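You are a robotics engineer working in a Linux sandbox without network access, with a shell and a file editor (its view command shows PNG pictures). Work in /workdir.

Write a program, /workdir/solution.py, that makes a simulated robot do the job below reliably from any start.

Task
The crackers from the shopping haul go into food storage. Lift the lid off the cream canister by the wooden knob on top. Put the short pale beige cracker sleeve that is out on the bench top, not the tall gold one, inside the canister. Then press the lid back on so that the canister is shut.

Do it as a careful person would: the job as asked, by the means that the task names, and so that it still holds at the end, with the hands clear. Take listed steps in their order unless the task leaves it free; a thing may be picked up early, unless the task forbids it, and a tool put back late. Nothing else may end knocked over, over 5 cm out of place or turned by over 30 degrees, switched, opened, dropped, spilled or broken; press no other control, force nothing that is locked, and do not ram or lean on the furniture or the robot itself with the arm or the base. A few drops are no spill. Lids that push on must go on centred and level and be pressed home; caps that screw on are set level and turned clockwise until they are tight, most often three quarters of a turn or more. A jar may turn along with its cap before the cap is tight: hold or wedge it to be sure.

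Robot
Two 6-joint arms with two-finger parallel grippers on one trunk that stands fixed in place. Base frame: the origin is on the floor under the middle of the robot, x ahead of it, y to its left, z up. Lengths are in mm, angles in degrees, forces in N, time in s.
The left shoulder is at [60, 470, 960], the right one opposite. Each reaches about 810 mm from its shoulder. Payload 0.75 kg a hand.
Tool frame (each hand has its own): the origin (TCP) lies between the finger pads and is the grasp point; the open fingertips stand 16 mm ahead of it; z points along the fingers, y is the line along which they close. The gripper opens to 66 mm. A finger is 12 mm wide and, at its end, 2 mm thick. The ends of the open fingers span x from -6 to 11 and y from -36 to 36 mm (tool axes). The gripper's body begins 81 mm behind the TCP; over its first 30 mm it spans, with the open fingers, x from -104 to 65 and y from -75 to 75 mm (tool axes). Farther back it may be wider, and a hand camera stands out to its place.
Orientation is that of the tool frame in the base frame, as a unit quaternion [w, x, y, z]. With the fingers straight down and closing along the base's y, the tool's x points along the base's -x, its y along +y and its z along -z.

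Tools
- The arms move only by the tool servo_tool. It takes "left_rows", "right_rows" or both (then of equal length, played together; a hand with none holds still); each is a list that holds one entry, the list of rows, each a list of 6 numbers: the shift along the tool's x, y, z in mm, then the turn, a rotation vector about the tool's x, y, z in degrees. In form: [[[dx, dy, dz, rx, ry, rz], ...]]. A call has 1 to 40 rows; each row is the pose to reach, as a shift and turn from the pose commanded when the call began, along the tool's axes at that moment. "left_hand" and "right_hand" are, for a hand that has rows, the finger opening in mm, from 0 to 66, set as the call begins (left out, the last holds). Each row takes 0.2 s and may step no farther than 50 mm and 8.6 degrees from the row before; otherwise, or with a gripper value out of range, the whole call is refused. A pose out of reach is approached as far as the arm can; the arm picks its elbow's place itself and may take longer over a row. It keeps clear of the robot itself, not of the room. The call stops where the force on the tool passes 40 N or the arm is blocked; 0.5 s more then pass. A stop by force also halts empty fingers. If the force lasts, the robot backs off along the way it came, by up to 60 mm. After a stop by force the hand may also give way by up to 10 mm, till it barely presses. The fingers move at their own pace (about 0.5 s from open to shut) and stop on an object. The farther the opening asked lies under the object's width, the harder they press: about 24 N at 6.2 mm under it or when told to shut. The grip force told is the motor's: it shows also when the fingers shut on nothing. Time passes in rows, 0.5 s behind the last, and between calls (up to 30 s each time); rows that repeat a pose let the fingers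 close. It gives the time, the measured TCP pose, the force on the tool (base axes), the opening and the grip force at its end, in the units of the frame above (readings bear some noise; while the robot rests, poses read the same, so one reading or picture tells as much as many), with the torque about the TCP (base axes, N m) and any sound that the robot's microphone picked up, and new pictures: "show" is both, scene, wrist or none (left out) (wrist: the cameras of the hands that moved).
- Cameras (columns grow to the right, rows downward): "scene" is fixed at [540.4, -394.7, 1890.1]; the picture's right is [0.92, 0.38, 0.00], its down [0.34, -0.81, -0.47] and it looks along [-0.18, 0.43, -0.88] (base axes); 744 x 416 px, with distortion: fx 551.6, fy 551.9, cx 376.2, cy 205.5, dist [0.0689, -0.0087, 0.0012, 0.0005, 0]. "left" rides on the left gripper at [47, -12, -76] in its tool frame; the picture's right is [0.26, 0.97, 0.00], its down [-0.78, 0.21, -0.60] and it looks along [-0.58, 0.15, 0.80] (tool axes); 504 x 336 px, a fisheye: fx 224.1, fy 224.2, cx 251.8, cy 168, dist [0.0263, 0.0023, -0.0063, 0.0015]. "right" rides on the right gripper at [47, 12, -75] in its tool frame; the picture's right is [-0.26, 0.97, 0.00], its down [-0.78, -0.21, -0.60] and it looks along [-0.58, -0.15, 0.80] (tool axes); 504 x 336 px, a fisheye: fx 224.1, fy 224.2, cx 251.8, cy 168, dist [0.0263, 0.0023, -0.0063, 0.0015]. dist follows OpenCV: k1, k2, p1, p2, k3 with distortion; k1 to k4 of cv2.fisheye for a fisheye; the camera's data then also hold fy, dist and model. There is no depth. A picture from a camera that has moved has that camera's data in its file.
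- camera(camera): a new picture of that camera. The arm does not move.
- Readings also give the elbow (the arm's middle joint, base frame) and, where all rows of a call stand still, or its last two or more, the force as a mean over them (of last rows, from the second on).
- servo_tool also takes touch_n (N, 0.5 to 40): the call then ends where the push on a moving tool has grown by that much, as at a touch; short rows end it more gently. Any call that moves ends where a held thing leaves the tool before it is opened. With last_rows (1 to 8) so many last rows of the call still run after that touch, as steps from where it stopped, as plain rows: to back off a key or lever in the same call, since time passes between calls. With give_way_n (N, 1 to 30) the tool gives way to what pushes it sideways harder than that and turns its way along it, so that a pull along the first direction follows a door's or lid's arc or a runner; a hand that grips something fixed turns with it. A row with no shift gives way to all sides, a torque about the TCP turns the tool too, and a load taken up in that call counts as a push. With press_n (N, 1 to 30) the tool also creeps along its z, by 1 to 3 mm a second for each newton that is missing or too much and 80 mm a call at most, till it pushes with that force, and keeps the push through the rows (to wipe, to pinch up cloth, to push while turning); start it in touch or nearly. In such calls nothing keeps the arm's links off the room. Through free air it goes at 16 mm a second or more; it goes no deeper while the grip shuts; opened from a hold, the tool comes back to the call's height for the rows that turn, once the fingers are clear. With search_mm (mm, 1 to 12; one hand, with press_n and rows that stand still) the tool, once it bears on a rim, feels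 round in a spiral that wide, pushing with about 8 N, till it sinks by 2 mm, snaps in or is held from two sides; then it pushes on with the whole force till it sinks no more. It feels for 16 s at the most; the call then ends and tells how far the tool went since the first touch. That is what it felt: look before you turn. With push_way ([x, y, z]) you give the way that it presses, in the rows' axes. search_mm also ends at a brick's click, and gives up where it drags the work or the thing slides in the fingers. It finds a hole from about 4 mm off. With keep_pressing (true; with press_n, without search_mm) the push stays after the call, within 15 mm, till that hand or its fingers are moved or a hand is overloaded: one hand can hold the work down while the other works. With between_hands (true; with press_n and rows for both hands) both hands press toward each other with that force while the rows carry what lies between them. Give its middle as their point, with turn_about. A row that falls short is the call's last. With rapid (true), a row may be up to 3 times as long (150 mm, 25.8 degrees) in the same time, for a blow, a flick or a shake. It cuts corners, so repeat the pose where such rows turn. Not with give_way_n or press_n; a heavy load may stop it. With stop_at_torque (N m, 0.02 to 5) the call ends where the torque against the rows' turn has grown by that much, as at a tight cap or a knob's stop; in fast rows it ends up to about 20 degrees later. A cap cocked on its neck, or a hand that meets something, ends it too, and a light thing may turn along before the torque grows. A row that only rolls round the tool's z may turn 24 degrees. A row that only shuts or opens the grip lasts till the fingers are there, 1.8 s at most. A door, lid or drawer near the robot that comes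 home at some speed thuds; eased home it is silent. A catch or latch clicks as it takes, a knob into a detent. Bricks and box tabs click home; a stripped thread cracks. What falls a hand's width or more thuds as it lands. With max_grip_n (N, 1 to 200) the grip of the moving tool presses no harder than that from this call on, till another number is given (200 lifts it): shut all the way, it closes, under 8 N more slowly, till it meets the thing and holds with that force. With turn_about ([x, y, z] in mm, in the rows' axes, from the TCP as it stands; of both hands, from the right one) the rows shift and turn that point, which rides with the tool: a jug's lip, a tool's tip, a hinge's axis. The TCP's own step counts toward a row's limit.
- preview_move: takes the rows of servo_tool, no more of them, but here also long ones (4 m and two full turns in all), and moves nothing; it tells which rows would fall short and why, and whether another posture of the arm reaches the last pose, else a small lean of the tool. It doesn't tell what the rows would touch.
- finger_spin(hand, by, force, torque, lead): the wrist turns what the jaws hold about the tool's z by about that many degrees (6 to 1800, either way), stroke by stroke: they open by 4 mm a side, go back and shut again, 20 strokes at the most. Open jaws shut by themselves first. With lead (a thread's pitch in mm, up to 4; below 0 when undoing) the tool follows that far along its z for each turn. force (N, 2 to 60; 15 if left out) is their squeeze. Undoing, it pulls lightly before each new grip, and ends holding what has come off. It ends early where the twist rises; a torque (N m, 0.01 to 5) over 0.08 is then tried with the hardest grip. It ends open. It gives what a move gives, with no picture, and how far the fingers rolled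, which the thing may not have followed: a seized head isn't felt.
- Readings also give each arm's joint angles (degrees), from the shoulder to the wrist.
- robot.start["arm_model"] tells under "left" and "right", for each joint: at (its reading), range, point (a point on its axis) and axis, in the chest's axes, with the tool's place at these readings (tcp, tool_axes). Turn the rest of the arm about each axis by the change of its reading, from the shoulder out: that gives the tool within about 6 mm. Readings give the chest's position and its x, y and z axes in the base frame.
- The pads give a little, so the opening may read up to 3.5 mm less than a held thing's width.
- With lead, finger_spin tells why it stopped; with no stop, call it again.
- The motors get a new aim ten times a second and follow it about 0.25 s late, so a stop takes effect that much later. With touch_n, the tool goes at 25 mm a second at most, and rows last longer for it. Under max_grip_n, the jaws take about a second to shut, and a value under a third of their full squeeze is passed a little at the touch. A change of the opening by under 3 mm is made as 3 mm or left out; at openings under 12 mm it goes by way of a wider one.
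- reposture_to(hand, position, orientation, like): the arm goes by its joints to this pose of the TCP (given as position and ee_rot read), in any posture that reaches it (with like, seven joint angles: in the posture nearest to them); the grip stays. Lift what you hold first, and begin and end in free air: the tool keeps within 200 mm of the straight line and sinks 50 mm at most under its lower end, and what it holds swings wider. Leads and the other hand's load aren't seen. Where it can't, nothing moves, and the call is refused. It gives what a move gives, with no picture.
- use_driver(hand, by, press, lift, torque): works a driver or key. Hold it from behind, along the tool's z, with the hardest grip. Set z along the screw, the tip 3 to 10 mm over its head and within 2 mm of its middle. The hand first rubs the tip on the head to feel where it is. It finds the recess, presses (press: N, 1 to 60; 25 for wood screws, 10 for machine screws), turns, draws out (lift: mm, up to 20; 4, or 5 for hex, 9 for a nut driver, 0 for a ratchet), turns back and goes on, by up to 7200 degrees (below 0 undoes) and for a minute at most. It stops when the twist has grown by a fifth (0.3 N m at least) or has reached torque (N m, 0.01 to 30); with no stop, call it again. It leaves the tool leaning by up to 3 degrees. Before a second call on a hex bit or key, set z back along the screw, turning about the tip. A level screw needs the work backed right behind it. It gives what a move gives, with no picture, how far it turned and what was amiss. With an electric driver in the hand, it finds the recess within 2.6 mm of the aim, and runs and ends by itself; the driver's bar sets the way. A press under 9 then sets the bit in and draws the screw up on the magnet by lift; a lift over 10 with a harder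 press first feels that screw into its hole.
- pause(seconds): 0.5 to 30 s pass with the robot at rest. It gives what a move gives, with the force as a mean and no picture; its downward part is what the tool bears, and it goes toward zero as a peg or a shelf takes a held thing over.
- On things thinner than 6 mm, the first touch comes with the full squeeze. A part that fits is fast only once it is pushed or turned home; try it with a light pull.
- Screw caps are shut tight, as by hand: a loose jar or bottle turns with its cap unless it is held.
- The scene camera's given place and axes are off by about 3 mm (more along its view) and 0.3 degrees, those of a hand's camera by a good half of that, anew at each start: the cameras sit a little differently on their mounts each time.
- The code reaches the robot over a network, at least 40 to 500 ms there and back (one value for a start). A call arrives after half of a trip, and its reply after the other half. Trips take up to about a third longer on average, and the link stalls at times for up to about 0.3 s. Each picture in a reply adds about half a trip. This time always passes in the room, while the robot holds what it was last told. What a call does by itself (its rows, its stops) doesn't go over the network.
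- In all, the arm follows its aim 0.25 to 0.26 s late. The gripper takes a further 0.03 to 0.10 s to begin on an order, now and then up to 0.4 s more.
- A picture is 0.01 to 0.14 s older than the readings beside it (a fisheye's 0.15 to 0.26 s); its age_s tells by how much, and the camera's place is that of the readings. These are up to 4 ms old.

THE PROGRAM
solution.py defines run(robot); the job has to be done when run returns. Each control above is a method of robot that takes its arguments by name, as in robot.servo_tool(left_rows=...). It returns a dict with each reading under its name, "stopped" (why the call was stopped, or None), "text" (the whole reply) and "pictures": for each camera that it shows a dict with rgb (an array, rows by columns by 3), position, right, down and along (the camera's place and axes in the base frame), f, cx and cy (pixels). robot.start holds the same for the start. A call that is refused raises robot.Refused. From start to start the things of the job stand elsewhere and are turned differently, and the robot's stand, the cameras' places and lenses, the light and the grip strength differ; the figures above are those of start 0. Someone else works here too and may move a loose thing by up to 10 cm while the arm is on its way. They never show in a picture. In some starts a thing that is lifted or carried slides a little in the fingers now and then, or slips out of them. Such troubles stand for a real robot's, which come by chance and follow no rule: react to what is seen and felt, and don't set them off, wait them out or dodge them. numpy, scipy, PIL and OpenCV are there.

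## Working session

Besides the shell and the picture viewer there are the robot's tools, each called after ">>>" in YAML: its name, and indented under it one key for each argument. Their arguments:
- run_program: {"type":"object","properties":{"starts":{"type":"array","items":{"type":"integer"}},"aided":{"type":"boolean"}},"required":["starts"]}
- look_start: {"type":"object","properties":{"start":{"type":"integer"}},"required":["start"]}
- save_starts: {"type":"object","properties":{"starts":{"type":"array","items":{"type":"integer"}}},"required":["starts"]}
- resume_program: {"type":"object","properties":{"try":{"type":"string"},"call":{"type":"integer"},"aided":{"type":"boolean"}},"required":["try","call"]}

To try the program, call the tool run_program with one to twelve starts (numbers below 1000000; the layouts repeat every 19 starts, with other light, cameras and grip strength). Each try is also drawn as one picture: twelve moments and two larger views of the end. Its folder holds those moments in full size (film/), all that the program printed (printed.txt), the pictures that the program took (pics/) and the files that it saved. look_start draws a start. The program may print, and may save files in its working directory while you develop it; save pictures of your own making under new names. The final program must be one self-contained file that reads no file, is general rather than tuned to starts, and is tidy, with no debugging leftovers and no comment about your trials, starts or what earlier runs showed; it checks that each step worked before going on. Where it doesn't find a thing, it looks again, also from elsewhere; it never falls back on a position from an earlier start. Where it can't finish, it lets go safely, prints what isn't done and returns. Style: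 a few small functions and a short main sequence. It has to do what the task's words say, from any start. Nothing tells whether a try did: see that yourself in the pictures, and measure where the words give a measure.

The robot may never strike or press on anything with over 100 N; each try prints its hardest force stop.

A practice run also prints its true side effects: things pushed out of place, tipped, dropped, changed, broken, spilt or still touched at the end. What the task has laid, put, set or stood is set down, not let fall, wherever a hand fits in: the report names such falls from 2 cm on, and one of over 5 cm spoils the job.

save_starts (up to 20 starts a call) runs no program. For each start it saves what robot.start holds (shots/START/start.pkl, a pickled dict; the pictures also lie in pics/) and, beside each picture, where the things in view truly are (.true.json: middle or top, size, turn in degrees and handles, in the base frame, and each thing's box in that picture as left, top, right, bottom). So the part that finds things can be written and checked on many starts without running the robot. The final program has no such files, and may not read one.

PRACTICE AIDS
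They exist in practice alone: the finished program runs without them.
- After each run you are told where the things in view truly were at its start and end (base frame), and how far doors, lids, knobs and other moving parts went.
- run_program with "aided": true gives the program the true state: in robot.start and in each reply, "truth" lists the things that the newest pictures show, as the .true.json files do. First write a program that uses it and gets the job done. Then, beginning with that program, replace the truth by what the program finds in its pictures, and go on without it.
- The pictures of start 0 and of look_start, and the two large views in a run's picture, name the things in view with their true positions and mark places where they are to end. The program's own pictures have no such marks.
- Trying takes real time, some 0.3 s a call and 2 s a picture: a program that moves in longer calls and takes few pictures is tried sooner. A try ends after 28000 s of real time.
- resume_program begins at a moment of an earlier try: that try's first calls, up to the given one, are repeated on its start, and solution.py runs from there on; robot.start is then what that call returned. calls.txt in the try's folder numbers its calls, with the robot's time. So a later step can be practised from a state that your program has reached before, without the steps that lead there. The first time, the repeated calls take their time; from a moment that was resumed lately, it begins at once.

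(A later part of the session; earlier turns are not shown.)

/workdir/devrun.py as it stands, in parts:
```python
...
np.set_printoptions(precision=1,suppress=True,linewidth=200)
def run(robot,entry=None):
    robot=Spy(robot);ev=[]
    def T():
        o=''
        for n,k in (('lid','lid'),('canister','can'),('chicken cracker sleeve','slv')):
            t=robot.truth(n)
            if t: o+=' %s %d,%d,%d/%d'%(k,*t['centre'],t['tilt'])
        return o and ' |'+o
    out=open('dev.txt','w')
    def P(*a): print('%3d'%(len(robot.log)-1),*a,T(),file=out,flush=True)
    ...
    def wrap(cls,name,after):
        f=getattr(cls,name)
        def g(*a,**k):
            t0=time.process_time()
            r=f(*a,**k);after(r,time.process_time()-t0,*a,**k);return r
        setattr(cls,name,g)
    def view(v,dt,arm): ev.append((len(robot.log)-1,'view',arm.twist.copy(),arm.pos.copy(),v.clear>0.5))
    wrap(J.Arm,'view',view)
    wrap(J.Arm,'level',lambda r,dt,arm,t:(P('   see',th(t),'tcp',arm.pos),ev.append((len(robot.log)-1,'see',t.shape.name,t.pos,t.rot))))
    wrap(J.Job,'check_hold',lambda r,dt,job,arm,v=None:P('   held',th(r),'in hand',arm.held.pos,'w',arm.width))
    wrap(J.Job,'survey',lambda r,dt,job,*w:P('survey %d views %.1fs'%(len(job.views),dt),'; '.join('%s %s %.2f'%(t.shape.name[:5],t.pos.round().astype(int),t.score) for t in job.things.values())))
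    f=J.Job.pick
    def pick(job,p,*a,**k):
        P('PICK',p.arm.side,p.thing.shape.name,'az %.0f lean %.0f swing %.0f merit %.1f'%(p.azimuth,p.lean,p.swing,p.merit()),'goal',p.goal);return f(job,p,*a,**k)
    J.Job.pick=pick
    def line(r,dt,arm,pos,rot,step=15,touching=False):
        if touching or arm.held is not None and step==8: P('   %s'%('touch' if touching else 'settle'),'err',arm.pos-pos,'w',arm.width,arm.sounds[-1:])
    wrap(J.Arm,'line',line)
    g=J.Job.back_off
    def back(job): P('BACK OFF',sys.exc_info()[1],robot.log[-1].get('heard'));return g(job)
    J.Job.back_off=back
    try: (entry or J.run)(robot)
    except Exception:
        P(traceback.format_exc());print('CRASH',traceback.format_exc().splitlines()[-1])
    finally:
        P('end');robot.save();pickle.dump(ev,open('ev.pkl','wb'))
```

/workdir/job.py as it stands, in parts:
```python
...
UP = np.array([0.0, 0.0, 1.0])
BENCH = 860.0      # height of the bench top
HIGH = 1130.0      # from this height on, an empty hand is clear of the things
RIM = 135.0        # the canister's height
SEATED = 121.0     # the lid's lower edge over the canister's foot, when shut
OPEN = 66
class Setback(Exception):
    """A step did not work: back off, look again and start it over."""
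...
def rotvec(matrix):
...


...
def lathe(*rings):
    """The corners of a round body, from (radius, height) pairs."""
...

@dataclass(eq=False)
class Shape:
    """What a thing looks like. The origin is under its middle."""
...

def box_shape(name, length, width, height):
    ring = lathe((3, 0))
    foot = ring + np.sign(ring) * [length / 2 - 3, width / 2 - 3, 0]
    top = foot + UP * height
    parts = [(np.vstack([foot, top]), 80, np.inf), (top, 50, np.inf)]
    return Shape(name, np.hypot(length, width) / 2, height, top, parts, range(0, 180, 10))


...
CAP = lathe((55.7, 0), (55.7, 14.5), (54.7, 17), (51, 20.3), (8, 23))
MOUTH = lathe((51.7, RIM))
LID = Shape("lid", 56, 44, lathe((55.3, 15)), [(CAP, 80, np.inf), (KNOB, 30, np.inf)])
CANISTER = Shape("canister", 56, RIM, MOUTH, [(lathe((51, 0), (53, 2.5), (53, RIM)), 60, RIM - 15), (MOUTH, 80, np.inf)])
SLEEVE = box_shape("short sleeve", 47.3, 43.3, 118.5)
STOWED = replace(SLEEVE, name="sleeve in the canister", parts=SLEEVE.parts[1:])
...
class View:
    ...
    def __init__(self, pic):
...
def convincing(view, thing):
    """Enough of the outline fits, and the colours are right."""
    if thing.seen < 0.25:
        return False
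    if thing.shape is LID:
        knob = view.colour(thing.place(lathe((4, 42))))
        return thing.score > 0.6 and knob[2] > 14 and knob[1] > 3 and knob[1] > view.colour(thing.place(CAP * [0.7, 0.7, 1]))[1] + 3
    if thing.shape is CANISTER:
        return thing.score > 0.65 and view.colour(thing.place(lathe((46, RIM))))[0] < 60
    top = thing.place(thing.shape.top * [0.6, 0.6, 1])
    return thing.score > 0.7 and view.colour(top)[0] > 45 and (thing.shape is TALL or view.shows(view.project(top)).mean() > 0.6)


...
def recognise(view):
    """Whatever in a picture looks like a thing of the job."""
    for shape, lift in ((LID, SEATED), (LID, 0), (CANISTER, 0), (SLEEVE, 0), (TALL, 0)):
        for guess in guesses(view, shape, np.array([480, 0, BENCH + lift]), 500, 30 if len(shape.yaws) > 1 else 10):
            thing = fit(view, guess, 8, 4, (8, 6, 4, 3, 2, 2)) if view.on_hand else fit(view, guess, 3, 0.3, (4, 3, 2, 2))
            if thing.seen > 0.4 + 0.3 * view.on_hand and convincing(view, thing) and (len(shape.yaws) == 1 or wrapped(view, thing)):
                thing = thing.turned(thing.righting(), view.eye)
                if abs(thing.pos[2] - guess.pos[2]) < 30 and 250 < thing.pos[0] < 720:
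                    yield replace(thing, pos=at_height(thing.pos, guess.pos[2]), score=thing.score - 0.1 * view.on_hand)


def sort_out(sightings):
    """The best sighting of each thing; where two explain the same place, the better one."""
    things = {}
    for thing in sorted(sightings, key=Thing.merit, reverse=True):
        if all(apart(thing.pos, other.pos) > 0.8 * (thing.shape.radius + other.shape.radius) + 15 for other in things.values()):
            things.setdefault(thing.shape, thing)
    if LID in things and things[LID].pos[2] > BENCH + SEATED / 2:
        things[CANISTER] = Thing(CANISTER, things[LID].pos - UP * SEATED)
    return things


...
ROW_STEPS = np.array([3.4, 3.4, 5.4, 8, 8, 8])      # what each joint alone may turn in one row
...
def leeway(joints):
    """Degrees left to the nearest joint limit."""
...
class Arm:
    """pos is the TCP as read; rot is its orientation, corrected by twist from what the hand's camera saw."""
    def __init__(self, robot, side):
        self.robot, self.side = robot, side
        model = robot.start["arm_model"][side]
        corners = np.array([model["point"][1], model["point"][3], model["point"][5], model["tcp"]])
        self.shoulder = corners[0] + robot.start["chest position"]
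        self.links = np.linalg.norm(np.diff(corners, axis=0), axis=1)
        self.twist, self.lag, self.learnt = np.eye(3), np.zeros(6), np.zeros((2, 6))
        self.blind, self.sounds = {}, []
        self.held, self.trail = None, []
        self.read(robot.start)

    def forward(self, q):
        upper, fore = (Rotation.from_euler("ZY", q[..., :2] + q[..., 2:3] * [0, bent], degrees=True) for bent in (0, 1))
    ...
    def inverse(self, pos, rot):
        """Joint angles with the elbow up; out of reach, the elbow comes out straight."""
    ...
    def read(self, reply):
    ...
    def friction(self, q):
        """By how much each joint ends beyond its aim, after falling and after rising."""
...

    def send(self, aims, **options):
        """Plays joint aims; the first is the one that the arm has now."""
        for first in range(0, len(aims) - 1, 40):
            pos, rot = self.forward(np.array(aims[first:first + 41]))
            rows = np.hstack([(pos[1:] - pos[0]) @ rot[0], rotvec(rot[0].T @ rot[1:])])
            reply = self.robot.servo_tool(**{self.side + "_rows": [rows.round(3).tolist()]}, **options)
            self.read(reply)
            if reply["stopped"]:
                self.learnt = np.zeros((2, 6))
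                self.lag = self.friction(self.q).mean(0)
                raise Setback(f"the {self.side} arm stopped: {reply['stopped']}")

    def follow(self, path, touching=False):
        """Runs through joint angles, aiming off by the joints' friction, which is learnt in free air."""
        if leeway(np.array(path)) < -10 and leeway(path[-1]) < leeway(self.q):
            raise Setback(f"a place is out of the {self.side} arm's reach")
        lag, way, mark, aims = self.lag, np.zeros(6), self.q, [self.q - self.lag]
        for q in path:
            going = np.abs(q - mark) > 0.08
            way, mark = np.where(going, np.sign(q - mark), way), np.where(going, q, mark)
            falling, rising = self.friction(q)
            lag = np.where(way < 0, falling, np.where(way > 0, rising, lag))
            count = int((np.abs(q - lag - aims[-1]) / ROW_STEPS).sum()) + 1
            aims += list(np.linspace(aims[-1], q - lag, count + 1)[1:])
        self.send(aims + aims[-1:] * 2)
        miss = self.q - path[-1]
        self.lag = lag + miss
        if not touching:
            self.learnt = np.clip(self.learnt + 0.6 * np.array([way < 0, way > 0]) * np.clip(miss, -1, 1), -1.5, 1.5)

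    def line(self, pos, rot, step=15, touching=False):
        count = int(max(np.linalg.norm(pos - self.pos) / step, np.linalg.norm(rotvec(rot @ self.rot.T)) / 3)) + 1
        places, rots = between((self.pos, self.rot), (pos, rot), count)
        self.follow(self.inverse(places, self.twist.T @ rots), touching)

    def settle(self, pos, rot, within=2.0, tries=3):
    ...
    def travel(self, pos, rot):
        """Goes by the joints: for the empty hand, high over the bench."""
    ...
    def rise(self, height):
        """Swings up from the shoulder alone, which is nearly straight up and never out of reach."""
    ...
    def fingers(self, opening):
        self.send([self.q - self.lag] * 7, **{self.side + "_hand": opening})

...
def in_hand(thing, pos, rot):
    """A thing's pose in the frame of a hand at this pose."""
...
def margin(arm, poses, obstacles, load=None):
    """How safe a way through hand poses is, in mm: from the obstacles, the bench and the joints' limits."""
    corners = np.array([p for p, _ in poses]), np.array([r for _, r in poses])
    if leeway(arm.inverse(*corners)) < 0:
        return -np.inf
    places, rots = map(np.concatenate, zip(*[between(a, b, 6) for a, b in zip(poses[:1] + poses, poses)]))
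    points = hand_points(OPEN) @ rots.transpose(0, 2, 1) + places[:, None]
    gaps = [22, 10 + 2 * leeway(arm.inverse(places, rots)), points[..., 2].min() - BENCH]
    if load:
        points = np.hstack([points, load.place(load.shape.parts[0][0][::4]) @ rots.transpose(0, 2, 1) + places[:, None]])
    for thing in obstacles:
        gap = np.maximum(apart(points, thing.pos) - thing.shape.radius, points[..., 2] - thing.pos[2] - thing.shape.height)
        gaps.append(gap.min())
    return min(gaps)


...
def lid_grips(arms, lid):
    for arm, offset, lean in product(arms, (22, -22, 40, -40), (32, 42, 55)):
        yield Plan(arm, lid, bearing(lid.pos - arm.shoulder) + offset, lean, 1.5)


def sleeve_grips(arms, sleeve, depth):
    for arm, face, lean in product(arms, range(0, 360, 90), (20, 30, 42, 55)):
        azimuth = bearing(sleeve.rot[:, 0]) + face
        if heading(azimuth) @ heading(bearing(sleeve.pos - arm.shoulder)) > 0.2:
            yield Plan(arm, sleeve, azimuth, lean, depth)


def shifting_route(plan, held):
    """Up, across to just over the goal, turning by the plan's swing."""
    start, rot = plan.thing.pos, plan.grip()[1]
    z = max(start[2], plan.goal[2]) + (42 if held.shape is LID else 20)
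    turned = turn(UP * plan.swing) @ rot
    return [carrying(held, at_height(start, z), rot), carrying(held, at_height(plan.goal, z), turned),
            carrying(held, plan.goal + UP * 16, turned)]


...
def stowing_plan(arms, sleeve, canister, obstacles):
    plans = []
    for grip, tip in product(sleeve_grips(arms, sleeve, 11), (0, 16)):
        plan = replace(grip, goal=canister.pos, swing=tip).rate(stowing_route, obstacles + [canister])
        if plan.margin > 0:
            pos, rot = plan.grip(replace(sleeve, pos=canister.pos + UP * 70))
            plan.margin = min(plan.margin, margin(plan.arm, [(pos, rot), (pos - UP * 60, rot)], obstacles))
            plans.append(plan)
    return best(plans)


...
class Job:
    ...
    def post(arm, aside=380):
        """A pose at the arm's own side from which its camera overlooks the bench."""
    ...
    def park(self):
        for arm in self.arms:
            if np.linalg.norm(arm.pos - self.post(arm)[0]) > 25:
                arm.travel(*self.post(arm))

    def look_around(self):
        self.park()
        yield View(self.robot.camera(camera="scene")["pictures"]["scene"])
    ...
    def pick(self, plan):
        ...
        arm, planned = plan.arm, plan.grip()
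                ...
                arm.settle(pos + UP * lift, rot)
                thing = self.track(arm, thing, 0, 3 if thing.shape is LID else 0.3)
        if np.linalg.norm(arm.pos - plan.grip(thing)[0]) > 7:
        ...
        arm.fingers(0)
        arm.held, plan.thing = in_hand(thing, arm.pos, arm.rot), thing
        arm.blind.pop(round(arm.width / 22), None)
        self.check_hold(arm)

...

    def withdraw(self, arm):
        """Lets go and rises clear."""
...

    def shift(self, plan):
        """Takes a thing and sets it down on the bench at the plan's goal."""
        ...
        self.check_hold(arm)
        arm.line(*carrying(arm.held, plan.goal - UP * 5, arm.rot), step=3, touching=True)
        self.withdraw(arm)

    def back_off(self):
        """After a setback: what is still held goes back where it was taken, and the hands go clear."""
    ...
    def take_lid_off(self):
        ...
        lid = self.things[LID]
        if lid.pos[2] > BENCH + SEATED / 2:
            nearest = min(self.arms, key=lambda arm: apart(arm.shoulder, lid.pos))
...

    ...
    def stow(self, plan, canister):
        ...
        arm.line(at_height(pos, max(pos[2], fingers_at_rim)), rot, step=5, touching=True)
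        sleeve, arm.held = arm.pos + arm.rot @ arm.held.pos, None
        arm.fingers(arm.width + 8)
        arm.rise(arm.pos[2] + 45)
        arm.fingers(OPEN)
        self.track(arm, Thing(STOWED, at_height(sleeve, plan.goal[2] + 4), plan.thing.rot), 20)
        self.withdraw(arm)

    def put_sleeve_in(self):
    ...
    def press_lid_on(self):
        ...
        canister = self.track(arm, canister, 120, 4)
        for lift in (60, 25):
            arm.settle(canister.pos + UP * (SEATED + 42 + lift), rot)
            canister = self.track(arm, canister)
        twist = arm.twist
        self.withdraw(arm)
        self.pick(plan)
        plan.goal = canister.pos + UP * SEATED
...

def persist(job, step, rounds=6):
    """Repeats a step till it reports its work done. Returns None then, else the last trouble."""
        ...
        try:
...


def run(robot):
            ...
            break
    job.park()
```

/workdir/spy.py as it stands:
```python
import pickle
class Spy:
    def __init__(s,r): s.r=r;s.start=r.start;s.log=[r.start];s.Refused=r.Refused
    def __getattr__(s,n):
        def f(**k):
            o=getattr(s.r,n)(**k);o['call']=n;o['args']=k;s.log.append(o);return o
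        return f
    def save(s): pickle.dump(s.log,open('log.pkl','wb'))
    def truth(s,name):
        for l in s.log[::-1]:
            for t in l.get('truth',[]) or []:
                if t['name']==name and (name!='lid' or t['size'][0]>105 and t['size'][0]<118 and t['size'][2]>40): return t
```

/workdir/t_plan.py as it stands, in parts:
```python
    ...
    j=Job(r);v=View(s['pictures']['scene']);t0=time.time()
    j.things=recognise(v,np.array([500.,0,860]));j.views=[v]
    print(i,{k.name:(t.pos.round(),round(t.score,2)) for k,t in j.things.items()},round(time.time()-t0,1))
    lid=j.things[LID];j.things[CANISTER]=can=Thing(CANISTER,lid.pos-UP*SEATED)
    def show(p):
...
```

```bash
cd /workdir; cat > t_fr2.py <<'E'
import pickle,sys,glob,numpy as np
from job import *
np.set_printoptions(precision=1,suppress=True,linewidth=200)
class R: pass
for d in ('runs/013_start21','runs/013_start3'):
    L=pickle.load(open(d+'/log.pkl','rb'));r=R();r.start=L[0]
    s='right';a=Arm(r,s)
    for i,l in enumerate(L):
        if l.get('call')=='servo_tool' and s+'_rows' in l['args']:
            q0=a.q.copy();a.read(l);F=np.array(l[s+'_ft_force']);M=np.array(l[s+'_torque']);tau=[]
            for k in range(6):
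                dq=np.eye(6)[k]*.01;p,Rm=a.forward(a.q+dq);p0,R0=a.forward(a.q)
                tau.append((F@(p-p0)/1000+M@np.radians(rotvec(Rm@R0.T)))/np.radians(.01))
            if a.q[2]<62: print(i,'q2 %.0f'%a.q[2],'dq',a.q-q0,'F',F,'%.0f'%np.linalg.norm(F),'M',M,'tau',np.array(tau))
E
python t_fr2.py
```

```text
11 q2 40 dq [  1.1  36.9 -34.6  16.8  10.6 153. ] F [-15.5 -12.   -8.7] 21 M [-0.3  0.2  0.1] tau [ 0.8  1.7  5.3 -0.4  4.6 -0.1]
12 q2 38 dq [-0.   1.2 -1.1  0.3  0.2  4.1] F [-22.4 -15.6 -15.1] 31 M [ 0.1 -0.4 -0.1] tau [ 1.7  3.4  7.6 -0.4  5.8 -0.1]
14 q2 34 dq [ 2.6 11.2 -4.4 -0.7 -7.5  0.7] F [-11.6  -9.2  -3.1] 15 M [-0.1  0.4  0.1] tau [0.9 0.9 3.3 0.1 3.3 0.1]
15 q2 34 dq [ 0.2  0.1 -0.3 -0.7  0.4  0.3] F [10.   6.8  0. ] 12 M [-0.2  0.2  0.1] tau [-1.1  1.5 -1.1 -0.3 -1.8 -0. ]
16 q2 34 dq [ 0.2 -0.1  0.2  0.5 -0.1 -0.2] F [22.3 17.2  7.1] 29 M [-0.2  0.1 -0. ] tau [-1.9 -1.4 -5.9 -0.2 -5.4  0. ]
18 q2 27 dq [ 0.8  2.7 -6.3 -2.2  4.7  1.7] F [-24.8 -20.5 -12.8] 35 M [ 0.3 -0.2 -0.1] tau [ 1.5  4.3  7.8 -0.   6.5  0. ]
20 q2 40 dq [  0.   -2.2  12.6   0.9 -10.2  -2.9] F [25.  22.2  8.3] 34 M [-0.3  0.2  0.1] tau [-0.8 -2.9 -8.1  0.3 -6.3 -0. ]
22 q2 40 dq [-0.  -0.3  0.1 -0.  -0.1  0. ] F [ 8.7  7.8 -1. ] 12 M [ 0.3 -0.2 -0.1] tau [-0.3  1.  -1.7  0.1 -2.3  0. ]
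24 q2 28 dq [  0.    2.8 -12.2  -1.2   9.6   3. ] F [-26.1 -22.1 -13.8] 37 M [ 0.3 -0.2 -0. ] tau [ 1.3  4.9  8.5 -0.2  7.  -0. ]
59 q2 58 dq [ 29.   57.5 -49.8  -8.8   9.2  18.4] F [ -7.5 -17.7 -12.5] 23 M [ 0.3 -0.1  0.2] tau [-2.2  1.8  6.2  0.4  4.2  0. ]
60 q2 43 dq [  7.8  16.3 -14.6  -2.    2.9   4.4] F [ -9.6 -24.1 -12.8] 29 M [ 0.3 -0.1  0.2] tau [-1.7  2.7  7.   0.8  5.3  0. ]
62 q2 39 dq [ -6.8  16.6  -3.8  -1.8 -13.5   0.4] F [-13.1 -24.1  -4.9] 28 M [-0.2  0.2 -0.2] tau [-2.1  2.4  6.5  0.6  5.5  0.1]
63 q2 40 dq [-0.  -0.1  0.  -0.2 -0.4  0.1] F [-0.7  1.1 -6.4] 7 M [-0.3  0.  -0.2] tau [ 0.6  4.5  2.8  0.6  0.8 -0.1]
65 q2 40 dq [ 0.6 -0.9  0.6  0.9 -0.2  0.2] F [14.1 25.7  3.3] 29 M [ 0.2 -0.2  0.1] tau [ 1.8 -1.1 -6.  -0.5 -5.5 -0.1]
66 q2 41 dq [-0.5 -0.4  0.7 -0.5  0.2 -0.1] F [14.5 28.2  2.6] 32 M [0.3 0.  0.1] tau [ 2.7 -0.4 -6.1 -0.1 -5.8  0.1]
68 q2 47 dq [ 0.1  1.1  6.6 -3.6 -6.9  5. ] F [-0.2  0.7  5.2] 5 M [-0.3  0.2 -0.2] tau [ 0.2 -3.  -1.8 -0.3 -0.2  0. ]
70 q2 47 dq [ 0.   0.1  0.  -0.1 -0.2 -0. ] F [-0.1 -2.7  4.5] 5 M [0.1 0.2 0. ] tau [-0.9 -2.9 -1.4 -0.2  0.1  0.1]
72 q2 40 dq [-0.4 -0.7 -7.8  4.5  8.  -6.3] F [ 3.5  5.1 -8. ] 10 M [ 0.3 -0.2  0.1] tau [ 0.2  5.1  2.   0.5 -0.6 -0. ]
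73 q2 49 dq [  4.3 -13.3   9.2 -15.4  -5.6   9.5] F [10.8 23.5  4.7] 26 M [-0.2  0.2 -0.2] tau [ 2.2  1.6 -3.9 -0.3 -3.9  0. ]
75 q2 35 dq [-21.3   7.6 -13.3  21.2  -6.3 -27.6] F [-19.7 -20.3 -11. ] 30 M [ 0.1 -0.3  0. ] tau [-1.6  2.5  6.3  0.2  4.8 -0. ]
78 q2 55 dq [ -2.9  13.3 -11.3  14.4  10.1 -11.5] F [-16.5 -17.6  -7.3] 25 M [ 0.2 -0.3  0.1] tau [-0.5  2.3  6.7  0.5  4.2 -0.1]
80 q2 59 dq [-0.4  3.5  4.1 -2.6 -6.8  3.7] F [3.5 3.9 6.7] 9 M [-0.3  0.3 -0.1] tau [ 0.1 -3.6 -3.5 -0.3 -1.1  0. ]
81 q2 59 dq [ 0.1 -0.   0.  -0.4  0.1  0.4] F [-1.9 -3.4 -0.9] 4 M [ 0.3 -0.2  0.1] tau [-0.6  0.1  0.8  0.   0.4  0.1]
82 q2 59 dq [-0.1 -4.2 -0.   0.1 -0.2 -0.2] F [ 9.7 11.2 -1.9] 15 M [ 0.  -0.1 -0. ] tau [ 0.8  2.2 -1.8  0.  -2.   0. ]
83 q2 59 dq [ 0.  -0.1  0.1  0.1 -0.   0.1] F [ 3.5  5.3 -5.3] 8 M [ 0.2 -0.2  0.1] tau [ 1.   3.4  0.9  0.3 -0.7 -0. ]
85 q2 59 dq [ 0.  -9.1  0.1 -0.  -0.1  0.1] F [ 9.8 11.9  2.7] 16 M [-0.1  0.3 -0.1] tau [ 1.   1.2 -2.5  0.1 -2.1  0.1]
90 q2 39 dq [  1.9  35.7 -33.8  15.5  11.  147.1] F [-20.9 -14.7 -15.3] 30 M [ 0.1 -0.3 -0.1] tau [ 1.3  3.2  7.3 -0.4  5.6 -0.1]
91 q2 36 dq [ 0.2  3.7 -3.6  1.7  1.3 15. ] F [-22.  -14.4 -15.3] 30 M [ 0.1 -0.3 -0.1] tau [ 2.   3.7  7.4 -0.3  5.8 -0. ]
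93 q2 18 dq [  4.   16.3 -18.   -3.3   1.5   3.8] F [-25.4 -21.2 -14.2] 36 M [ 0.3 -0.2  0. ] tau [ 1.4  4.4  7.2 -0.   6.8 -0. ]
94 q2 18 dq [ 0.1  0.  -0.1  0.6  0.2  0. ] F [-0.4  0.1 -4. ] 4 M [ 0.1 -0.2 -0.1] tau [ 0.1  2.2  1.3 -0.3  0.2 -0. ]
96 q2 32 dq [  0.   -3.7  14.2   1.  -10.1  -2.6] F [26.9 22.3 10.6] 37 M [-0.4  0.2  0.1] tau [-1.6 -3.3 -8.   0.1 -6.8 -0. ]
98 q2 32 dq [ 0.1 -8.2 -0.1  0.   0.4 -0.4] F [ -3.8  -3.1 -11.1] 12 M [ 0.3 -0.2 -0. ] tau [ 0.3  5.4  4.3 -0.3  1.6 -0. ]
114 q2 24 dq [  1.8  28.6 -44.7  -2.1  15.3   8. ] F [-32.1 -13.5 -13.9] 37 M [ 0.2 -0.3 -0.1] tau [ 2.7  4.8  8.  -0.2  7.1 -0. ]
116 q2 23 dq [ 3.4 -0.3 -0.2 -0.9 -0.3  3.3] F [-23.1 -12.2 -11.5] 29 M [ 0.1 -0.4 -0.2] tau [ 1.4  4.   6.3 -0.5  5.3  0. ]
117 q2 24 dq [-3.4  0.8  0.5  0.9  0.4 -3.5] F [-7.8 -1.9  1.1] 8 M [ 0.  -0.3 -0.1] tau [ 1.2 -1.6  0.2  0.3  1.1  0. ]
118 q2 28 dq [-0.2 -1.4  3.6  0.1 -1.2 -1. ] F [-30.7 -12.9 -12.8] 36 M [ 0.2 -0.3 -0.1] tau [ 2.5  4.6  8.  -0.3  6.7 -0. ]
11 q2 57 dq [ -2.9  31.6 -24.8  19.8   2.7 146. ] F [-17.9  -9.  -10. ] 22 M [ 0.2 -0.2 -0.1] tau [ 1.4  1.7  5.9 -0.5  4.1 -0. ]
13 q2 44 dq [  5.8  15.9 -12.6  -4.2  -5.1   4.2] F [-20.1 -13.7  -7. ] 25 M [-0.1  0.2  0.1] tau [ 1.   2.   6.2 -0.4  4.9  0. ]
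14 q2 45 dq [-0.1 -0.4  0.2  0.7 -1.2  0. ] F [16.8 10.8  3.8] 20 M [-0.2  0.1  0. ] tau [-1.   0.  -3.8  0.  -3.4 -0. ]
15 q2 45 dq [-0.1 -0.1  0.3  0.1  0.2 -0.2] F [21.8 14.5  5.5] 27 M [ 0.2 -0.2 -0.1] tau [-1.2 -0.8 -5.8  0.4 -5.1  0. ]
17 q2 50 dq [ 0.8 -2.6  4.9 -1.3 -4.1 -1. ] F [17.6 10.9  3. ] 21 M [ 0.1 -0.1 -0.1] tau [-1.5  0.2 -4.2  0.1 -3.8  0. ]
19 q2 59 dq [-0.3  0.   9.   3.4 -8.5 -4.4] F [8.7 5.5 6.9] 12 M [-0.3  0.2  0.1] tau [-0.5 -3.3 -4.5  0.3 -2.  -0.1]
21 q2 59 dq [-0.  -0.2  0.   0.2  0.   0. ] F [-5.1 -2.2  2.2] 6 M [ 0.1 -0.3 -0.1] tau [ 0.7 -1.9 -0.2  0.1  0.4 -0. ]
23 q2 50 dq [-0.1  0.5 -8.4 -3.5  8.6  4.2] F [-20.2 -11.7  -9.3] 25 M [ 0.2 -0.2 -0.1] tau [ 1.8  3.1  6.9 -0.3  4.5  0. ]
57 q2 57 dq [ 23.6  55.4 -51.7 -11.7  14.7  21.9] F [ -7.7 -13.6 -12.9] 20 M [ 0.2 -0.   0.2] tau [-1.8  2.1  5.6  0.7  3.7  0. ]
58 q2 35 dq [  9.9  23.8 -22.   -4.8   5.8   9.6] F [-11.1 -24.2 -14. ] 30 M [ 0.2 -0.2  0.1] tau [-2.6  3.1  6.7  0.6  5.7  0. ]
60 q2 38 dq [ -7.   12.    3.4   0.5 -18.    1.4] F [-14.  -21.8  -4.5] 26 M [-0.3  0.1 -0.2] tau [-2.1  2.   5.8  0.4  5.2 -0.1]
62 q2 39 dq [ 0.3 -0.9  1.  -0.7 -0.3  0.6] F [15.7 27.6  5.1] 32 M [-0.2  0.2 -0.2] tau [ 3.2 -1.3 -6.3 -0.3 -5.6  0. ]
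63 q2 40 dq [-0.1 -0.5  0.9  0.2  0.1  0.1] F [14.5 26.   2. ] 30 M [ 0.1 -0.2  0.2] tau [ 3.6  0.  -5.4 -0.2 -5.7 -0.1]
65 q2 46 dq [-0.1  0.8  6.3 -2.6 -6.3  5.1] F [3.1 4.5 6.2] 8 M [-0.2  0.2 -0.2] tau [ 0.1 -3.6 -3.1 -0.6 -1.   0. ]
67 q2 48 dq [ 0.2 -0.   1.2 -0.4 -1.1  0.4] F [-3.2 -7.2  1.1] 8 M [ 0.1 -0.1  0.1] tau [-1.2 -0.9  0.8 -0.2  1.1  0. ]
69 q2 48 dq [ 0.  -0.   0.2 -0.5 -0.3  0.3] F [2.  2.2 4.7] 6 M [ 0.   0.2 -0. ] tau [-0.1 -2.9 -2.3 -0.4 -0.7  0. ]
71 q2 40 dq [-0.4 -0.8 -7.7  4.4  7.7 -6.3] F [-1.6 -2.1 -8.6] 9 M [ 0.2 -0.2  0.1] tau [ 0.1  5.   3.5  0.8  0.9 -0. ]
72 q2 46 dq [  5.4 -11.    5.7 -16.6  -1.5   8.2] F [11.9 22.7  5.7] 26 M [0.  0.1 0.1] tau [ 2.8  0.7 -4.2 -0.4 -4.7  0. ]
74 q2 37 dq [-25.4   5.2  -8.6  20.6 -13.1 -27.3] F [-21.4 -16.1 -10. ] 29 M [-0.  -0.1 -0.1] tau [-1.3  2.3  6.1  0.4  4.7 -0. ]
77 q2 56 dq [ -4.1  12.   -9.1  17.7   6.4 -13.7] F [-16.  -15.3  -6.2] 23 M [ 0.1 -0.3  0.1] tau [-1.2  1.8  6.   0.5  3.9 -0. ]
79 q2 60 dq [-0.9  2.6  3.9 -2.4 -6.8  3.3] F [2.  3.4 7.2] 8 M [-0.3  0.3 -0.2] tau [ 0.7 -3.9 -3.3 -0.3 -0.9  0.1]
80 q2 61 dq [ 0.1  0.   0.2 -0.7 -0.1  0.3] F [2.6 3.  6.1] 7 M [-0.2  0.3 -0.1] tau [ 0.3 -3.3 -3.  -0.3 -0.9  0.1]
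81 q2 61 dq [-0.3 -4.3  0.   0.8 -0.1 -0.5] F [ 6.8  7.  -4.3] 11 M [ 0.2 -0.3  0.1] tau [ 1.   3.1 -0.1  0.2 -1.3  0. ]
82 q2 61 dq [ 0.  -0.2  0.1 -0.1 -0.2  0.1] F [13.3 13.7  1.3] 19 M [-0.2  0.3 -0.1] tau [ 1.6  1.  -3.5 -0.  -2.7  0. ]
84 q2 61 dq [-0.1 -8.5 -0.  -0.3  0.2  0.2] F [11.6 12.6  2.3] 17 M [-0.3  0.1 -0.1] tau [ 1.7  1.8 -2.5 -0.1 -2.3 -0.1]
89 q2 41 dq [ -1.5  35.5 -33.7  15.4  10.5 147.3] F [-18.4  -8.9 -12.2] 24 M [-0.1 -0.1 -0. ] tau [ 1.5  2.7  6.1 -0.2  4.7 -0.1]
90 q2 37 dq [-0.2  4.  -3.9  1.5  1.3 14.7] F [-22.6  -9.7 -13.9] 28 M [ 0.  -0.3 -0.1] tau [ 2.4  3.2  6.9 -0.1  5.3 -0.1]
92 q2 30 dq [ 4.9 10.1 -7.1 -3.1 -6.4  3.5] F [-22.5 -15.5 -10.2] 29 M [-0.1  0.3  0.1] tau [ 0.9  3.3  6.9 -0.2  6.1 -0. ]
93 q2 29 dq [-0.   0.7 -1.3  0.4  0.3  0.1] F [-25.2 -16.  -12.2] 32 M [ 0.1 -0.2 -0. ] tau [ 1.5  3.5  7.2 -0.2  6.1 -0. ]
95 q2 39 dq [ 0.2 -1.8 10.2  0.1 -8.  -2. ] F [27.  16.1  7.4] 32 M [-0.2  0.3  0.1] tau [-2.1 -1.5 -6.8 -0.1 -5.8  0. ]
96 q2 39 dq [ 0.1 -0.2  0.2  0.  -0.1 -0.2] F [18.6 11.6  3.2] 22 M [-0.2  0.1  0. ] tau [-1.3  0.1 -4.  -0.1 -3.9  0. ]
98 q2 40 dq [-0.1 -8.2  0.2  0.4  0.1 -0.6] F [20.9 14.   9.6] 27 M [-0.3  0.2  0. ] tau [-1.  -1.  -5.5  0.1 -4.8 -0. ]
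99 q2 56 dq [-27.3 -12.9  16.8  11.8  15.6 -23.9] F [20.6  2.8  8.3] 22 M [-0.1 -0.2 -0.2] tau [-1.7 -0.7 -5.5  0.4 -4.7  0.1]
111 q2 60 dq [ -0.1  -6.6 -22.8 -10.7  26.7  17.6] F [-4.  -0.2 -9.2] 10 M [ 0.2 -0.3 -0.1] tau [ 0.6  4.1  3.8 -0.5  1.1  0. ]
113 q2 38 dq [  1.6  14.  -21.3  -1.9   7.1   4.8] F [-24.8  -7.3 -11.8] 28 M [ 0.2 -0.3 -0.1] tau [ 1.5  3.9  7.3 -0.6  5.3 -0. ]
115 q2 32 dq [17.4  3.3 -6.3 -6.9 -3.7 17. ] F [-23.4 -15.8 -10.8] 30 M [ 0.1 -0.1  0. ] tau [ 1.   3.5  7.1 -0.3  5.9 -0. ]
117 q2 38 dq [ 0.3 -0.9  5.9 -0.  -5.1 -0.7] F [27.2 16.5  7.7] 33 M [-0.3  0.2  0.1] tau [-2.  -1.7 -6.9 -0.1 -6.  -0.1]
118 q2 39 dq [-0.1 -0.7  1.1  0.5 -0.8 -0.8] F [25.8 16.9  7.9] 32 M [-0.3  0.2  0.1] tau [-1.3 -1.8 -6.9  0.1 -5.8 -0. ]
119 q2 39 dq [-0.1  0.1 -0.4 -0.1  0.8  0.3] F [ 4.1  2.6 -4.4] 7 M [ 0.1 -0.   0. ] tau [-0.3  3.   1.  -0.1 -0.5  0. ]
120 q2 39 dq [ 0.  -0.1  0.1 -0.3 -0.2  0.3] F [18.2 12.3  3.3] 22 M [-0.1  0.2  0. ] tau [-0.7  0.1 -4.   0.2 -3.9  0.1]
121 q2 39 dq [-0.  -0.1  0.1  0.1 -0.1 -0.1] F [ 6.7  4.7 -3.4] 9 M [ 0.2 -0.2 -0.1] tau [-0.2  2.5  0.  -0.1 -1.3  0. ]
122 q2 40 dq [ 0.  -0.5  0.6  0.1 -0.8 -0.2] F [ 8.9  7.  -1.8] 11 M [ 0.2 -0.1 -0.1] tau [ 0.   1.9 -1.   0.2 -2.   0.1]
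123 q2 42 dq [-0.  -0.1  2.5  0.1 -2.1 -0.3] F [4.8 3.2 6.2] 8 M [-0.2  0.2  0. ] tau [-0.2 -3.1 -3.   0.2 -1.3 -0. ]
124 q2 44 dq [-0.   0.2  1.5  0.3 -1.2 -0.5] F [-15.9  -9.6  -3.5] 19 M [ 0.4 -0.2 -0.1] tau [1.1 0.5 3.9 0.1 3.2 0.1]
125 q2 44 dq [ 0.1 -0.4  0.9 -0.1 -1.  -0. ] F [25.5 15.3  5.6] 30 M [-0.1  0.4  0.1] tau [-1.9 -1.1 -6.5  0.1 -5.3  0.1]
126 q2 45 dq [-0.  -0.2  0.2  0.1 -0.2 -0.4] F [13.3  8.3 -0.1] 16 M [ 0.2 -0.1 -0.1] tau [-1.   0.9 -2.6  0.  -2.9  0.1]
127 q2 44 dq [ 0.1 -9.6 -0.1 -0.   0.   0.2] F [13.4  9.3  2.7] 17 M [-0.2  0.2  0. ] tau [-0.4  1.4 -2.3 -0.  -2.5 -0. ]
```

```bash
cd /workdir; python - <<'E'
s=open('job.py').read()
def rep(a,b,new):
    global s
    i=s.index(a);j=s.index(b,i);s=s[:i]+new+s[j:]
def sub(a,b):
    global s
    assert a in s,a
    s=s.replace(a,b)
rep("@dataclass(eq=False)\nclass Shape","def box_shape",'''@dataclass(frozen=True)
class Shape:
    """What a thing looks like. The origin is under its middle. Shapes of one name are equal."""
    name: str
    radius: float = field(compare=False)
    height: float = field(compare=False)
    top: np.ndarray = field(compare=False)      # the border of its top face
    parts: list = field(compare=False)          # (convex body, number of outline points, height up to which they count)
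    yaws: range = range(1)


''')
sub('''CANISTER = Shape("canister", 56, RIM, MOUTH, [(lathe((51, 0), (53, 2.5), (53, RIM)), 60, RIM - 15), (MOUTH, 80, np.inf)])
''','''SEATED_LID = replace(LID, parts=[(np.vstack([CAP, BODY - UP * SEATED]), 100, np.inf), LID.parts[1]])
CANISTER = Shape("canister", 56, RIM, MOUTH, [(BODY, 60, RIM - 15), (MOUTH, 80, np.inf)])
''')
sub("MOUTH = lathe((51.7, RIM))\n","BODY = lathe((51, 0), (53, 2.5), (53, RIM))\nMOUTH = lathe((51.7, RIM))\n")
sub("((LID, SEATED), (LID, 0)","((SEATED_LID, SEATED), (LID, 0)")
sub("    if thing.shape is LID:\n        knob","    if thing.shape == LID:\n        knob")
sub("    if LID in things and things[LID].pos[2] > BENCH + SEATED / 2:","    if LID in things and things[LID].shape is SEATED_LID:")
sub("        if lid.pos[2] > BENCH + SEATED / 2:","        if lid.shape is SEATED_LID:")
sub("(42 if held.shape is LID else 20)","(42 if held.shape == LID else 20)")
sub("3 if thing.shape is LID else 0.3)","3 if thing.shape == LID else 0.3)")
sub("        arm.held, plan.thing = in_hand(thing, arm.pos, arm.rot), thing\n","        plan.thing = replace(thing, shape=LID if thing.shape == LID else SLEEVE)\n        arm.held = in_hand(plan.thing, arm.pos, arm.rot)\n")
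# arm
rep("    def send(self","    def line(self",'''    def send(self, aims, **options):
        """Plays joint aims, after the one that the arm has now. Tells if the arm was stopped."""
        aims = np.array([self.aim] + aims)
        for first in range(0, len(aims) - 1, 40):
            pos, rot = self.forward(aims[first:first + 41])
            rows = np.hstack([(pos[1:] - pos[0]) @ rot[0], rotvec(rot[0].T @ rot[1:])])
            reply = self.robot.servo_tool(**{self.side + "_rows": [rows.round(3).tolist()]}, **options)
            self.read(reply)
            if reply["stopped"]:
                self.aim = self.q - self.friction(self.q).mean(0)
                return reply["stopped"]
        self.aim = aims[-1]

    def follow(self, path, touching=False, tries=4):
        """Runs through joint angles, aiming off by the joints' friction, which is learnt in free air."""
        if leeway(path) < -10 and leeway(path[-1]) < leeway(self.q):
            raise Setback(f"a place is out of the {self.side} arm's reach")
        lag, way, mark, aims = self.q - self.aim, np.zeros(6), self.q, [self.aim]
        for q in path:
            going = np.abs(q - mark) > 0.08
            way, mark = np.where(going, np.sign(q - mark), way), np.where(going, q, mark)
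            falling, rising = self.friction(q)
            lag = np.where(way < 0, falling, np.where(way > 0, rising, lag))
            count = int((np.abs(q - lag - aims[-1]) / ROW_STEPS).sum()) + 1
            aims += list(np.linspace(aims[-1], q - lag, count + 1)[1:])
        stopped = self.send(aims[1:] + aims[-1:] * 2)
        if stopped and (not tries or self.q[2] > 45):
            raise Setback(f"the {self.side} arm was {stopped}")
        if stopped:      # in a stretched arm, friction alone can read as a push
            self.follow(path[np.abs(path - self.q).sum(1).argmin():], touching, tries - 1)
        elif not touching:
            miss = np.clip(self.q - path[-1], -1, 1)
            self.learnt = np.clip(self.learnt + 0.6 * np.array([way < 0, way > 0]) * miss, -1.5, 1.5)

''')
sub('''        self.send([self.q - self.lag] * 7, **{self.side + "_hand": opening})''','''        """Opens or shuts the fingers, with the arm neither pushing nor pulling."""
        self.send([self.q - self.friction(self.q).mean(0)] * 6, **{self.side + "_hand": opening})''')
sub('''        self.twist, self.lag, self.learnt = np.eye(3), np.zeros(6), np.zeros((2, 6))''','''        self.twist, self.learnt = np.eye(3), np.zeros((2, 6))''')
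sub('''        self.read(robot.start)
''','''        self.read(robot.start)
        self.aim = self.q
''')
sub('''    gaps = [22, 10 + 2 * leeway(arm.inverse(places, rots)), points[..., 2].min() - BENCH]''','''    joints = arm.inverse(places, rots)
    gaps = [22, 10 + 2 * leeway(joints), joints[:, 2].min() - 28, points[..., 2].min() - BENCH]''')
sub("product(arms, (22, -22, 40, -40), (32, 42, 55))","product(arms, (0, 22, -22, 40, -40), (32, 40, 47))")
sub("(20, 30, 42, 55))","(20, 30, 40, 48, 56, 64))")
sub("product(sleeve_grips(arms, sleeve, 11), (0, 16))","product(sleeve_grips(arms, sleeve, 11), (0, 14, 24))")
rep("    def withdraw(self","    def shift(",'''    def let_go(self, arm):
        """Frees the thing without dragging it, and opens fully once above it."""
        arm.held = None
        if arm.width < OPEN - 3:
            arm.fingers(min(arm.width + 10, OPEN))
            arm.rise(arm.pos[2] + 45)
            arm.fingers(OPEN)

''')
sub('''step=3, touching=True)
        self.withdraw(arm)
''','''step=3, touching=True)
        self.let_go(arm)
''')
sub('''touching=True)
            self.withdraw(arm)
''','''touching=True)
            self.let_go(arm)
            arm.rise(HIGH)
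''')
sub('''        sleeve, arm.held = arm.pos + arm.rot @ arm.held.pos, None
        arm.fingers(arm.width + 8)
        arm.rise(arm.pos[2] + 45)
        arm.fingers(OPEN)
''','''        sleeve = arm.pos + arm.rot @ arm.held.pos
        self.let_go(arm)
''')
sub('''plan.thing.rot), 20)
        self.withdraw(arm)
''','''plan.thing.rot), 20)
''')
sub('''        twist = arm.twist
        self.withdraw(arm)
''','''        twist = arm.twist
        arm.rise(HIGH)
''')
sub('''        self.withdraw(arm)
        return arm.sounds[-1]''','''        self.let_go(arm)
        return arm.sounds[-1]''')
sub("for lift in (60, 25):","for lift in (42, 25):")
rep("def persist","def run(",'''def persist(job, step, rounds=8):
    """Repeats a step till it reports its work done. Returns None then, else the last trouble."""
    trouble = "it could not be confirmed"
    for _ in range(rounds):
        try:
            job.back_off()
            if step():
                return None
        except (Setback, job.robot.Refused) as setback:
            trouble = str(setback)
            print("Starting over:", trouble)
    return trouble


''')
sub("    job.park()\n","    persist(job, job.park)\n")
sub('''                arm.travel(*self.post(arm))

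''','''                arm.travel(*self.post(arm))
        return True

''')
open('job.py','w').write(s)
s=open('devrun.py').read()
a=s.index("    g=J.Job.back_off");b=s.index("    try: (entry")
s=s[:a]+'''    init=J.Setback.__init__
    def si(self,*a): P('SETBACK',*a);Exception.__init__(self,*a)
    J.Setback.__init__=si
    def sent(r,dt,arm,*a,**k):
        if r: P('STOP',r[:70],'q2 %.0f'%arm.q[2])
    wrap(J.Arm,'send',sent)
'''+s[b:]
s=s.replace("'tcp',arm.pos),ev","'tcp',arm.pos,'q2 %.0f'%arm.q[2]),ev")
open('devrun.py','w').write(s)
E
python t_rec.py shots | cut -c1-200; sed -i 's/lid=j.things\[LID\];/lid=j.things[LID];/; s/j.things=recognise(v,np.array(\[500.,0,860\]))/j.things=sort_out(recognise(v))/' t_plan.py; python t_plan.py | sed 's/np.float64//g;s/array//g'; python t_map.py | sed 's/np.float64//g'
```

```text
0 lid 0.92/1.00 d7; sho 0.91/1.00 d10; tal 0.85/1.00 d14  ## FALSE lid 497,0,860 0.72/1.00
1 lid 0.98/1.00 d5; sho 0.95/1.00 d5; tal 0.92/1.00 d4 
2 lid 0.99/1.00 d4; sho 0.92/1.00 d5 
3 lid 0.98/1.00 d1; sho 0.98/1.00 d1; tal 0.96/1.00 d2 
4 lid 0.78/1.00 d11; sho 0.98/1.00 d8  ## FALSE tal 371,115,860 0.71/1.00
5 lid 1.00/1.00 d4; sho 0.98/1.00 d5; tal 0.95/1.00 d5 
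6 lid 0.98/1.00 d3; sho 0.95/1.00 d6; tal 0.94/1.00 d7 
7 lid 0.93/1.00 d5; sho 0.91/1.00 d5; tal 0.94/1.00 d6 
8 lid 0.90/1.00 d2; sho 0.98/1.00 d3; tal 0.95/1.00 d3 
9 lid 0.84/1.00 d4; sho 0.97/1.00 d5; tal 0.90/1.00 d6 
10 lid 0.96/1.00 d4; sho 0.98/1.00 d6; tal 0.92/1.00 d5 
11 lid 0.96/1.00 d5; sho 1.00/1.00 d8; tal 0.97/1.00 d10 
12 lid 0.95/1.00 d4; sho 0.98/1.00 d3; tal 0.82/1.00 d5 
13 lid 0.88/1.00 d4; sho 0.92/1.00 d7; tal 0.98/1.00 d5  ## FALSE tal 496,150,860 0.75/1.00; lid 463,-65,860 0.70/1.00; sho 676,71,860 0.73/0.70; tal 676,72,860 0.72/0.71
14 lid 0.84/1.00 d9; sho 0.85/1.00 d8; tal 0.89/0.50 d5 
15 lid 0.85/1.00 d2; sho 0.87/1.00 d3; tal 0.99/1.00 d5  ## FALSE sho 538,280,860 0.87/1.00; tal 528,109,860 0.81/1.00
16 lid 0.90/1.00 d3; sho 0.97/1.00 d5; tal 1.00/0.70 d4 
17 lid 0.99/1.00 d4; sho 0.92/1.00 d7; tal 0.96/1.00 d9 
18 lid 0.83/1.00 d4; sho 0.88/1.00 d6 
0 {'lid': (([503., -52., 981.]), (0.92)), 'short sleeve': (([482., 145., 860.]), (0.91)), 'tall sleeve': (([494., 311., 860.]), (0.85)), 'canister': (([503., -52., 860.]), 0.0)} 0.9
     ('right', 65, 47, 0.0, 15.2, 22, ([ -28.3, -165. ,    0. ])) 1.1
     ('left', 3, 30, 15, (20.9), (21.6), ([-80.3, 111.8,   0. ])) 3.6
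     ('right', 18, 56, 14, 10.9, 22, ([0., 0., 0.])) 3.7
1 {'lid': (([404., -40., 981.]), (0.98)), 'short sleeve': (([385., 158., 860.]), (0.95)), 'tall sleeve': (([393., 328., 860.]), (0.92)), 'canister': (([404., -40., 860.]), 0.0)} 0.9
     ('right', 73, 32, 0.0, 21.2, 22, ([  -0.1, -185. ,    0. ])) 1.1
     ('left', 1, 30, 30, 20.5, 22, ([-80.1, 125.6,   0. ])) 4.8
     ('right', 31, 48, 14, 14.1, 22, ([0., 0., 0.])) 4.8
3 {'lid': (([552., -95., 981.]), (0.98)), 'short sleeve': (([531., 104., 860.]), (0.98)), 'tall sleeve': (([540., 276., 860.]), (0.96)), 'canister': (([552., -95., 860.]), 0.0)} 1.1
     ('right', 59, 47, 0.0, 15.2, 22, ([  -1.4, -185. ,    0. ])) 1.3
     ('left', 1, 40, -30, (13.8), (19.3), ([-81.4, 177.4,   0. ])) 3.9
     ('right', 61, 56, 14, (10.1), (21.2), ([0., 0., 0.])) 3.9
14 {'short sleeve': (([426., 111., 860.]), (0.85)), 'lid': (([448., -87., 981.]), (0.84)), 'tall sleeve': (([437., 278., 860.]), (0.89)), 'canister': (([448., -87., 860.]), 0.0)} 1.1
     ('right', 67, 32, 0.0, 21.2, 22, ([  -1.2, -185. ,    0. ])) 1.4
     ('left', -2, 30, 15, 21.2, 22, ([-81.1, 110.7,   0. ])) 5.9
     ('right', 13, 48, 14, 14.1, 22, ([0., 0., 0.])) 6.0
2 {'lid': (([504., -48., 981.]), (0.99)), 'short sleeve': (([476., 155., 860.]), (0.92)), 'canister': (([504., -48., 860.]), 0.0)} 1.1
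     ('right', 66, 47, 0.0, 15.2, 22, ([  -2.2, -185. ,    0. ])) 1.3
     ('left', 271, 40, 30, 16.5, 22, ([-82.1, 111.1,   0. ])) 3.7
     ('right', 31, 48, 14, 14.1, 22, ([0., 0., 0.])) 3.8
15 {'tall sleeve': (([537., 278., 860.]), (0.99)), 'short sleeve': (([529., 107., 860.]), (0.87)), 'lid': (([550., -93., 981.]), (0.85)), 'canister': (([550., -93., 860.]), 0.0)} 1.0
     ('right', 60, 47, 0.0, 15.2, 22, ([  -1.7, -185. ,    0. ])) 1.2
     ('left', 1, 40, -30, (14.9), (20.4), ([-81.6, 177.1,   0. ])) 3.6
     ('right', 61, 56, 14, (10.1), (21.2), ([0., 0., 0.])) 3.6
(501, -45) direct None
            220       200       180       160       140       120       100        80
    0     .         .         .         .         .         .         .         .    
  -20     .         .         .      -8/15/64  -6/ 8/56  -5/ 8/64     .         .    
  -40     .         .         .      -3/20/64   4/14/64  -1/15/64 -10/-4/64     .    
  -60     .         .      -9/20/64   0/20/64   6/19/64   2/21/64   5/ 9/56  -8/ 6/64
  -80     .         .      -4/20/64   4/20/64   7/20/56  10/16/56  10/21/56  10/12/48
(551, -95) direct None
            220       200       180       160       140       120       100        80
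    0     .         .         .         .         .         .         .         .    
  -20     .         .         .         .      -4/-1/64     .         .         .    
  -40     .     -10/14/64     .      -8/10/64   0/ 3/64 -11/11/64  -3/ 1/64     .    
  -60  -5/14/64  -3/14/64   0/14/56  -3/13/64   5/ 7/64   8/ 0/56   3/10/64  -1/-2/48
  -80 -10/15/64   1/14/56   9/14/56   7/14/48   7/10/64  10/ 4/56   5/12/64   8/ 7/56
(401, -145) direct ('right', (89.99999999999999), 40, 14, (4.366088413661987))
            220       200       180       160       140       120       100        80
    0  13/16/48  10/17/56  14/17/48  14/12/48  10/18/56   0/12/20     .         .    
  -20  14/16/48  17/15/40  14/17/48  16/15/40  10/18/56   5/16/20  -2/ 0/48     .    
  -40  14/16/48  17/16/40  14/17/48  17/17/40  10/18/56  14/16/48   0/12/56     .    
  -60  14/16/40  17/16/40  17/14/40  17/17/40  17/12/40  14/18/40  16/12/40   8/ 8/40
  -80  15/16/40  17/16/40  17/16/40  17/17/40  18/15/30  15/18/40  18/14/30  21/ 7/30
(401, -45) direct ('left', (360.0), 64, 24, (-0.16254533982978092))
            220       200       180       160       140       120       100        80
    0     .         .       0/20/64  -4/16/56  -1/13/64     .         .         .    
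  -20     .      -7/20/64   2/20/64   6/20/56   2/21/64   0/ 8/48     .         .    
  -40     .      -4/20/64   5/20/64   9/20/56   8/18/48   5/15/56  -9/-4/64     .    
  -60     .      -1/20/64   7/20/64  10/20/56  14/20/48   9/21/56   6/ 9/48  -5/ 6/56
  -80  -3/21/48   0/20/64   7/20/64  10/20/56  14/20/48  15/20/40  11/21/48  12/12/40
```

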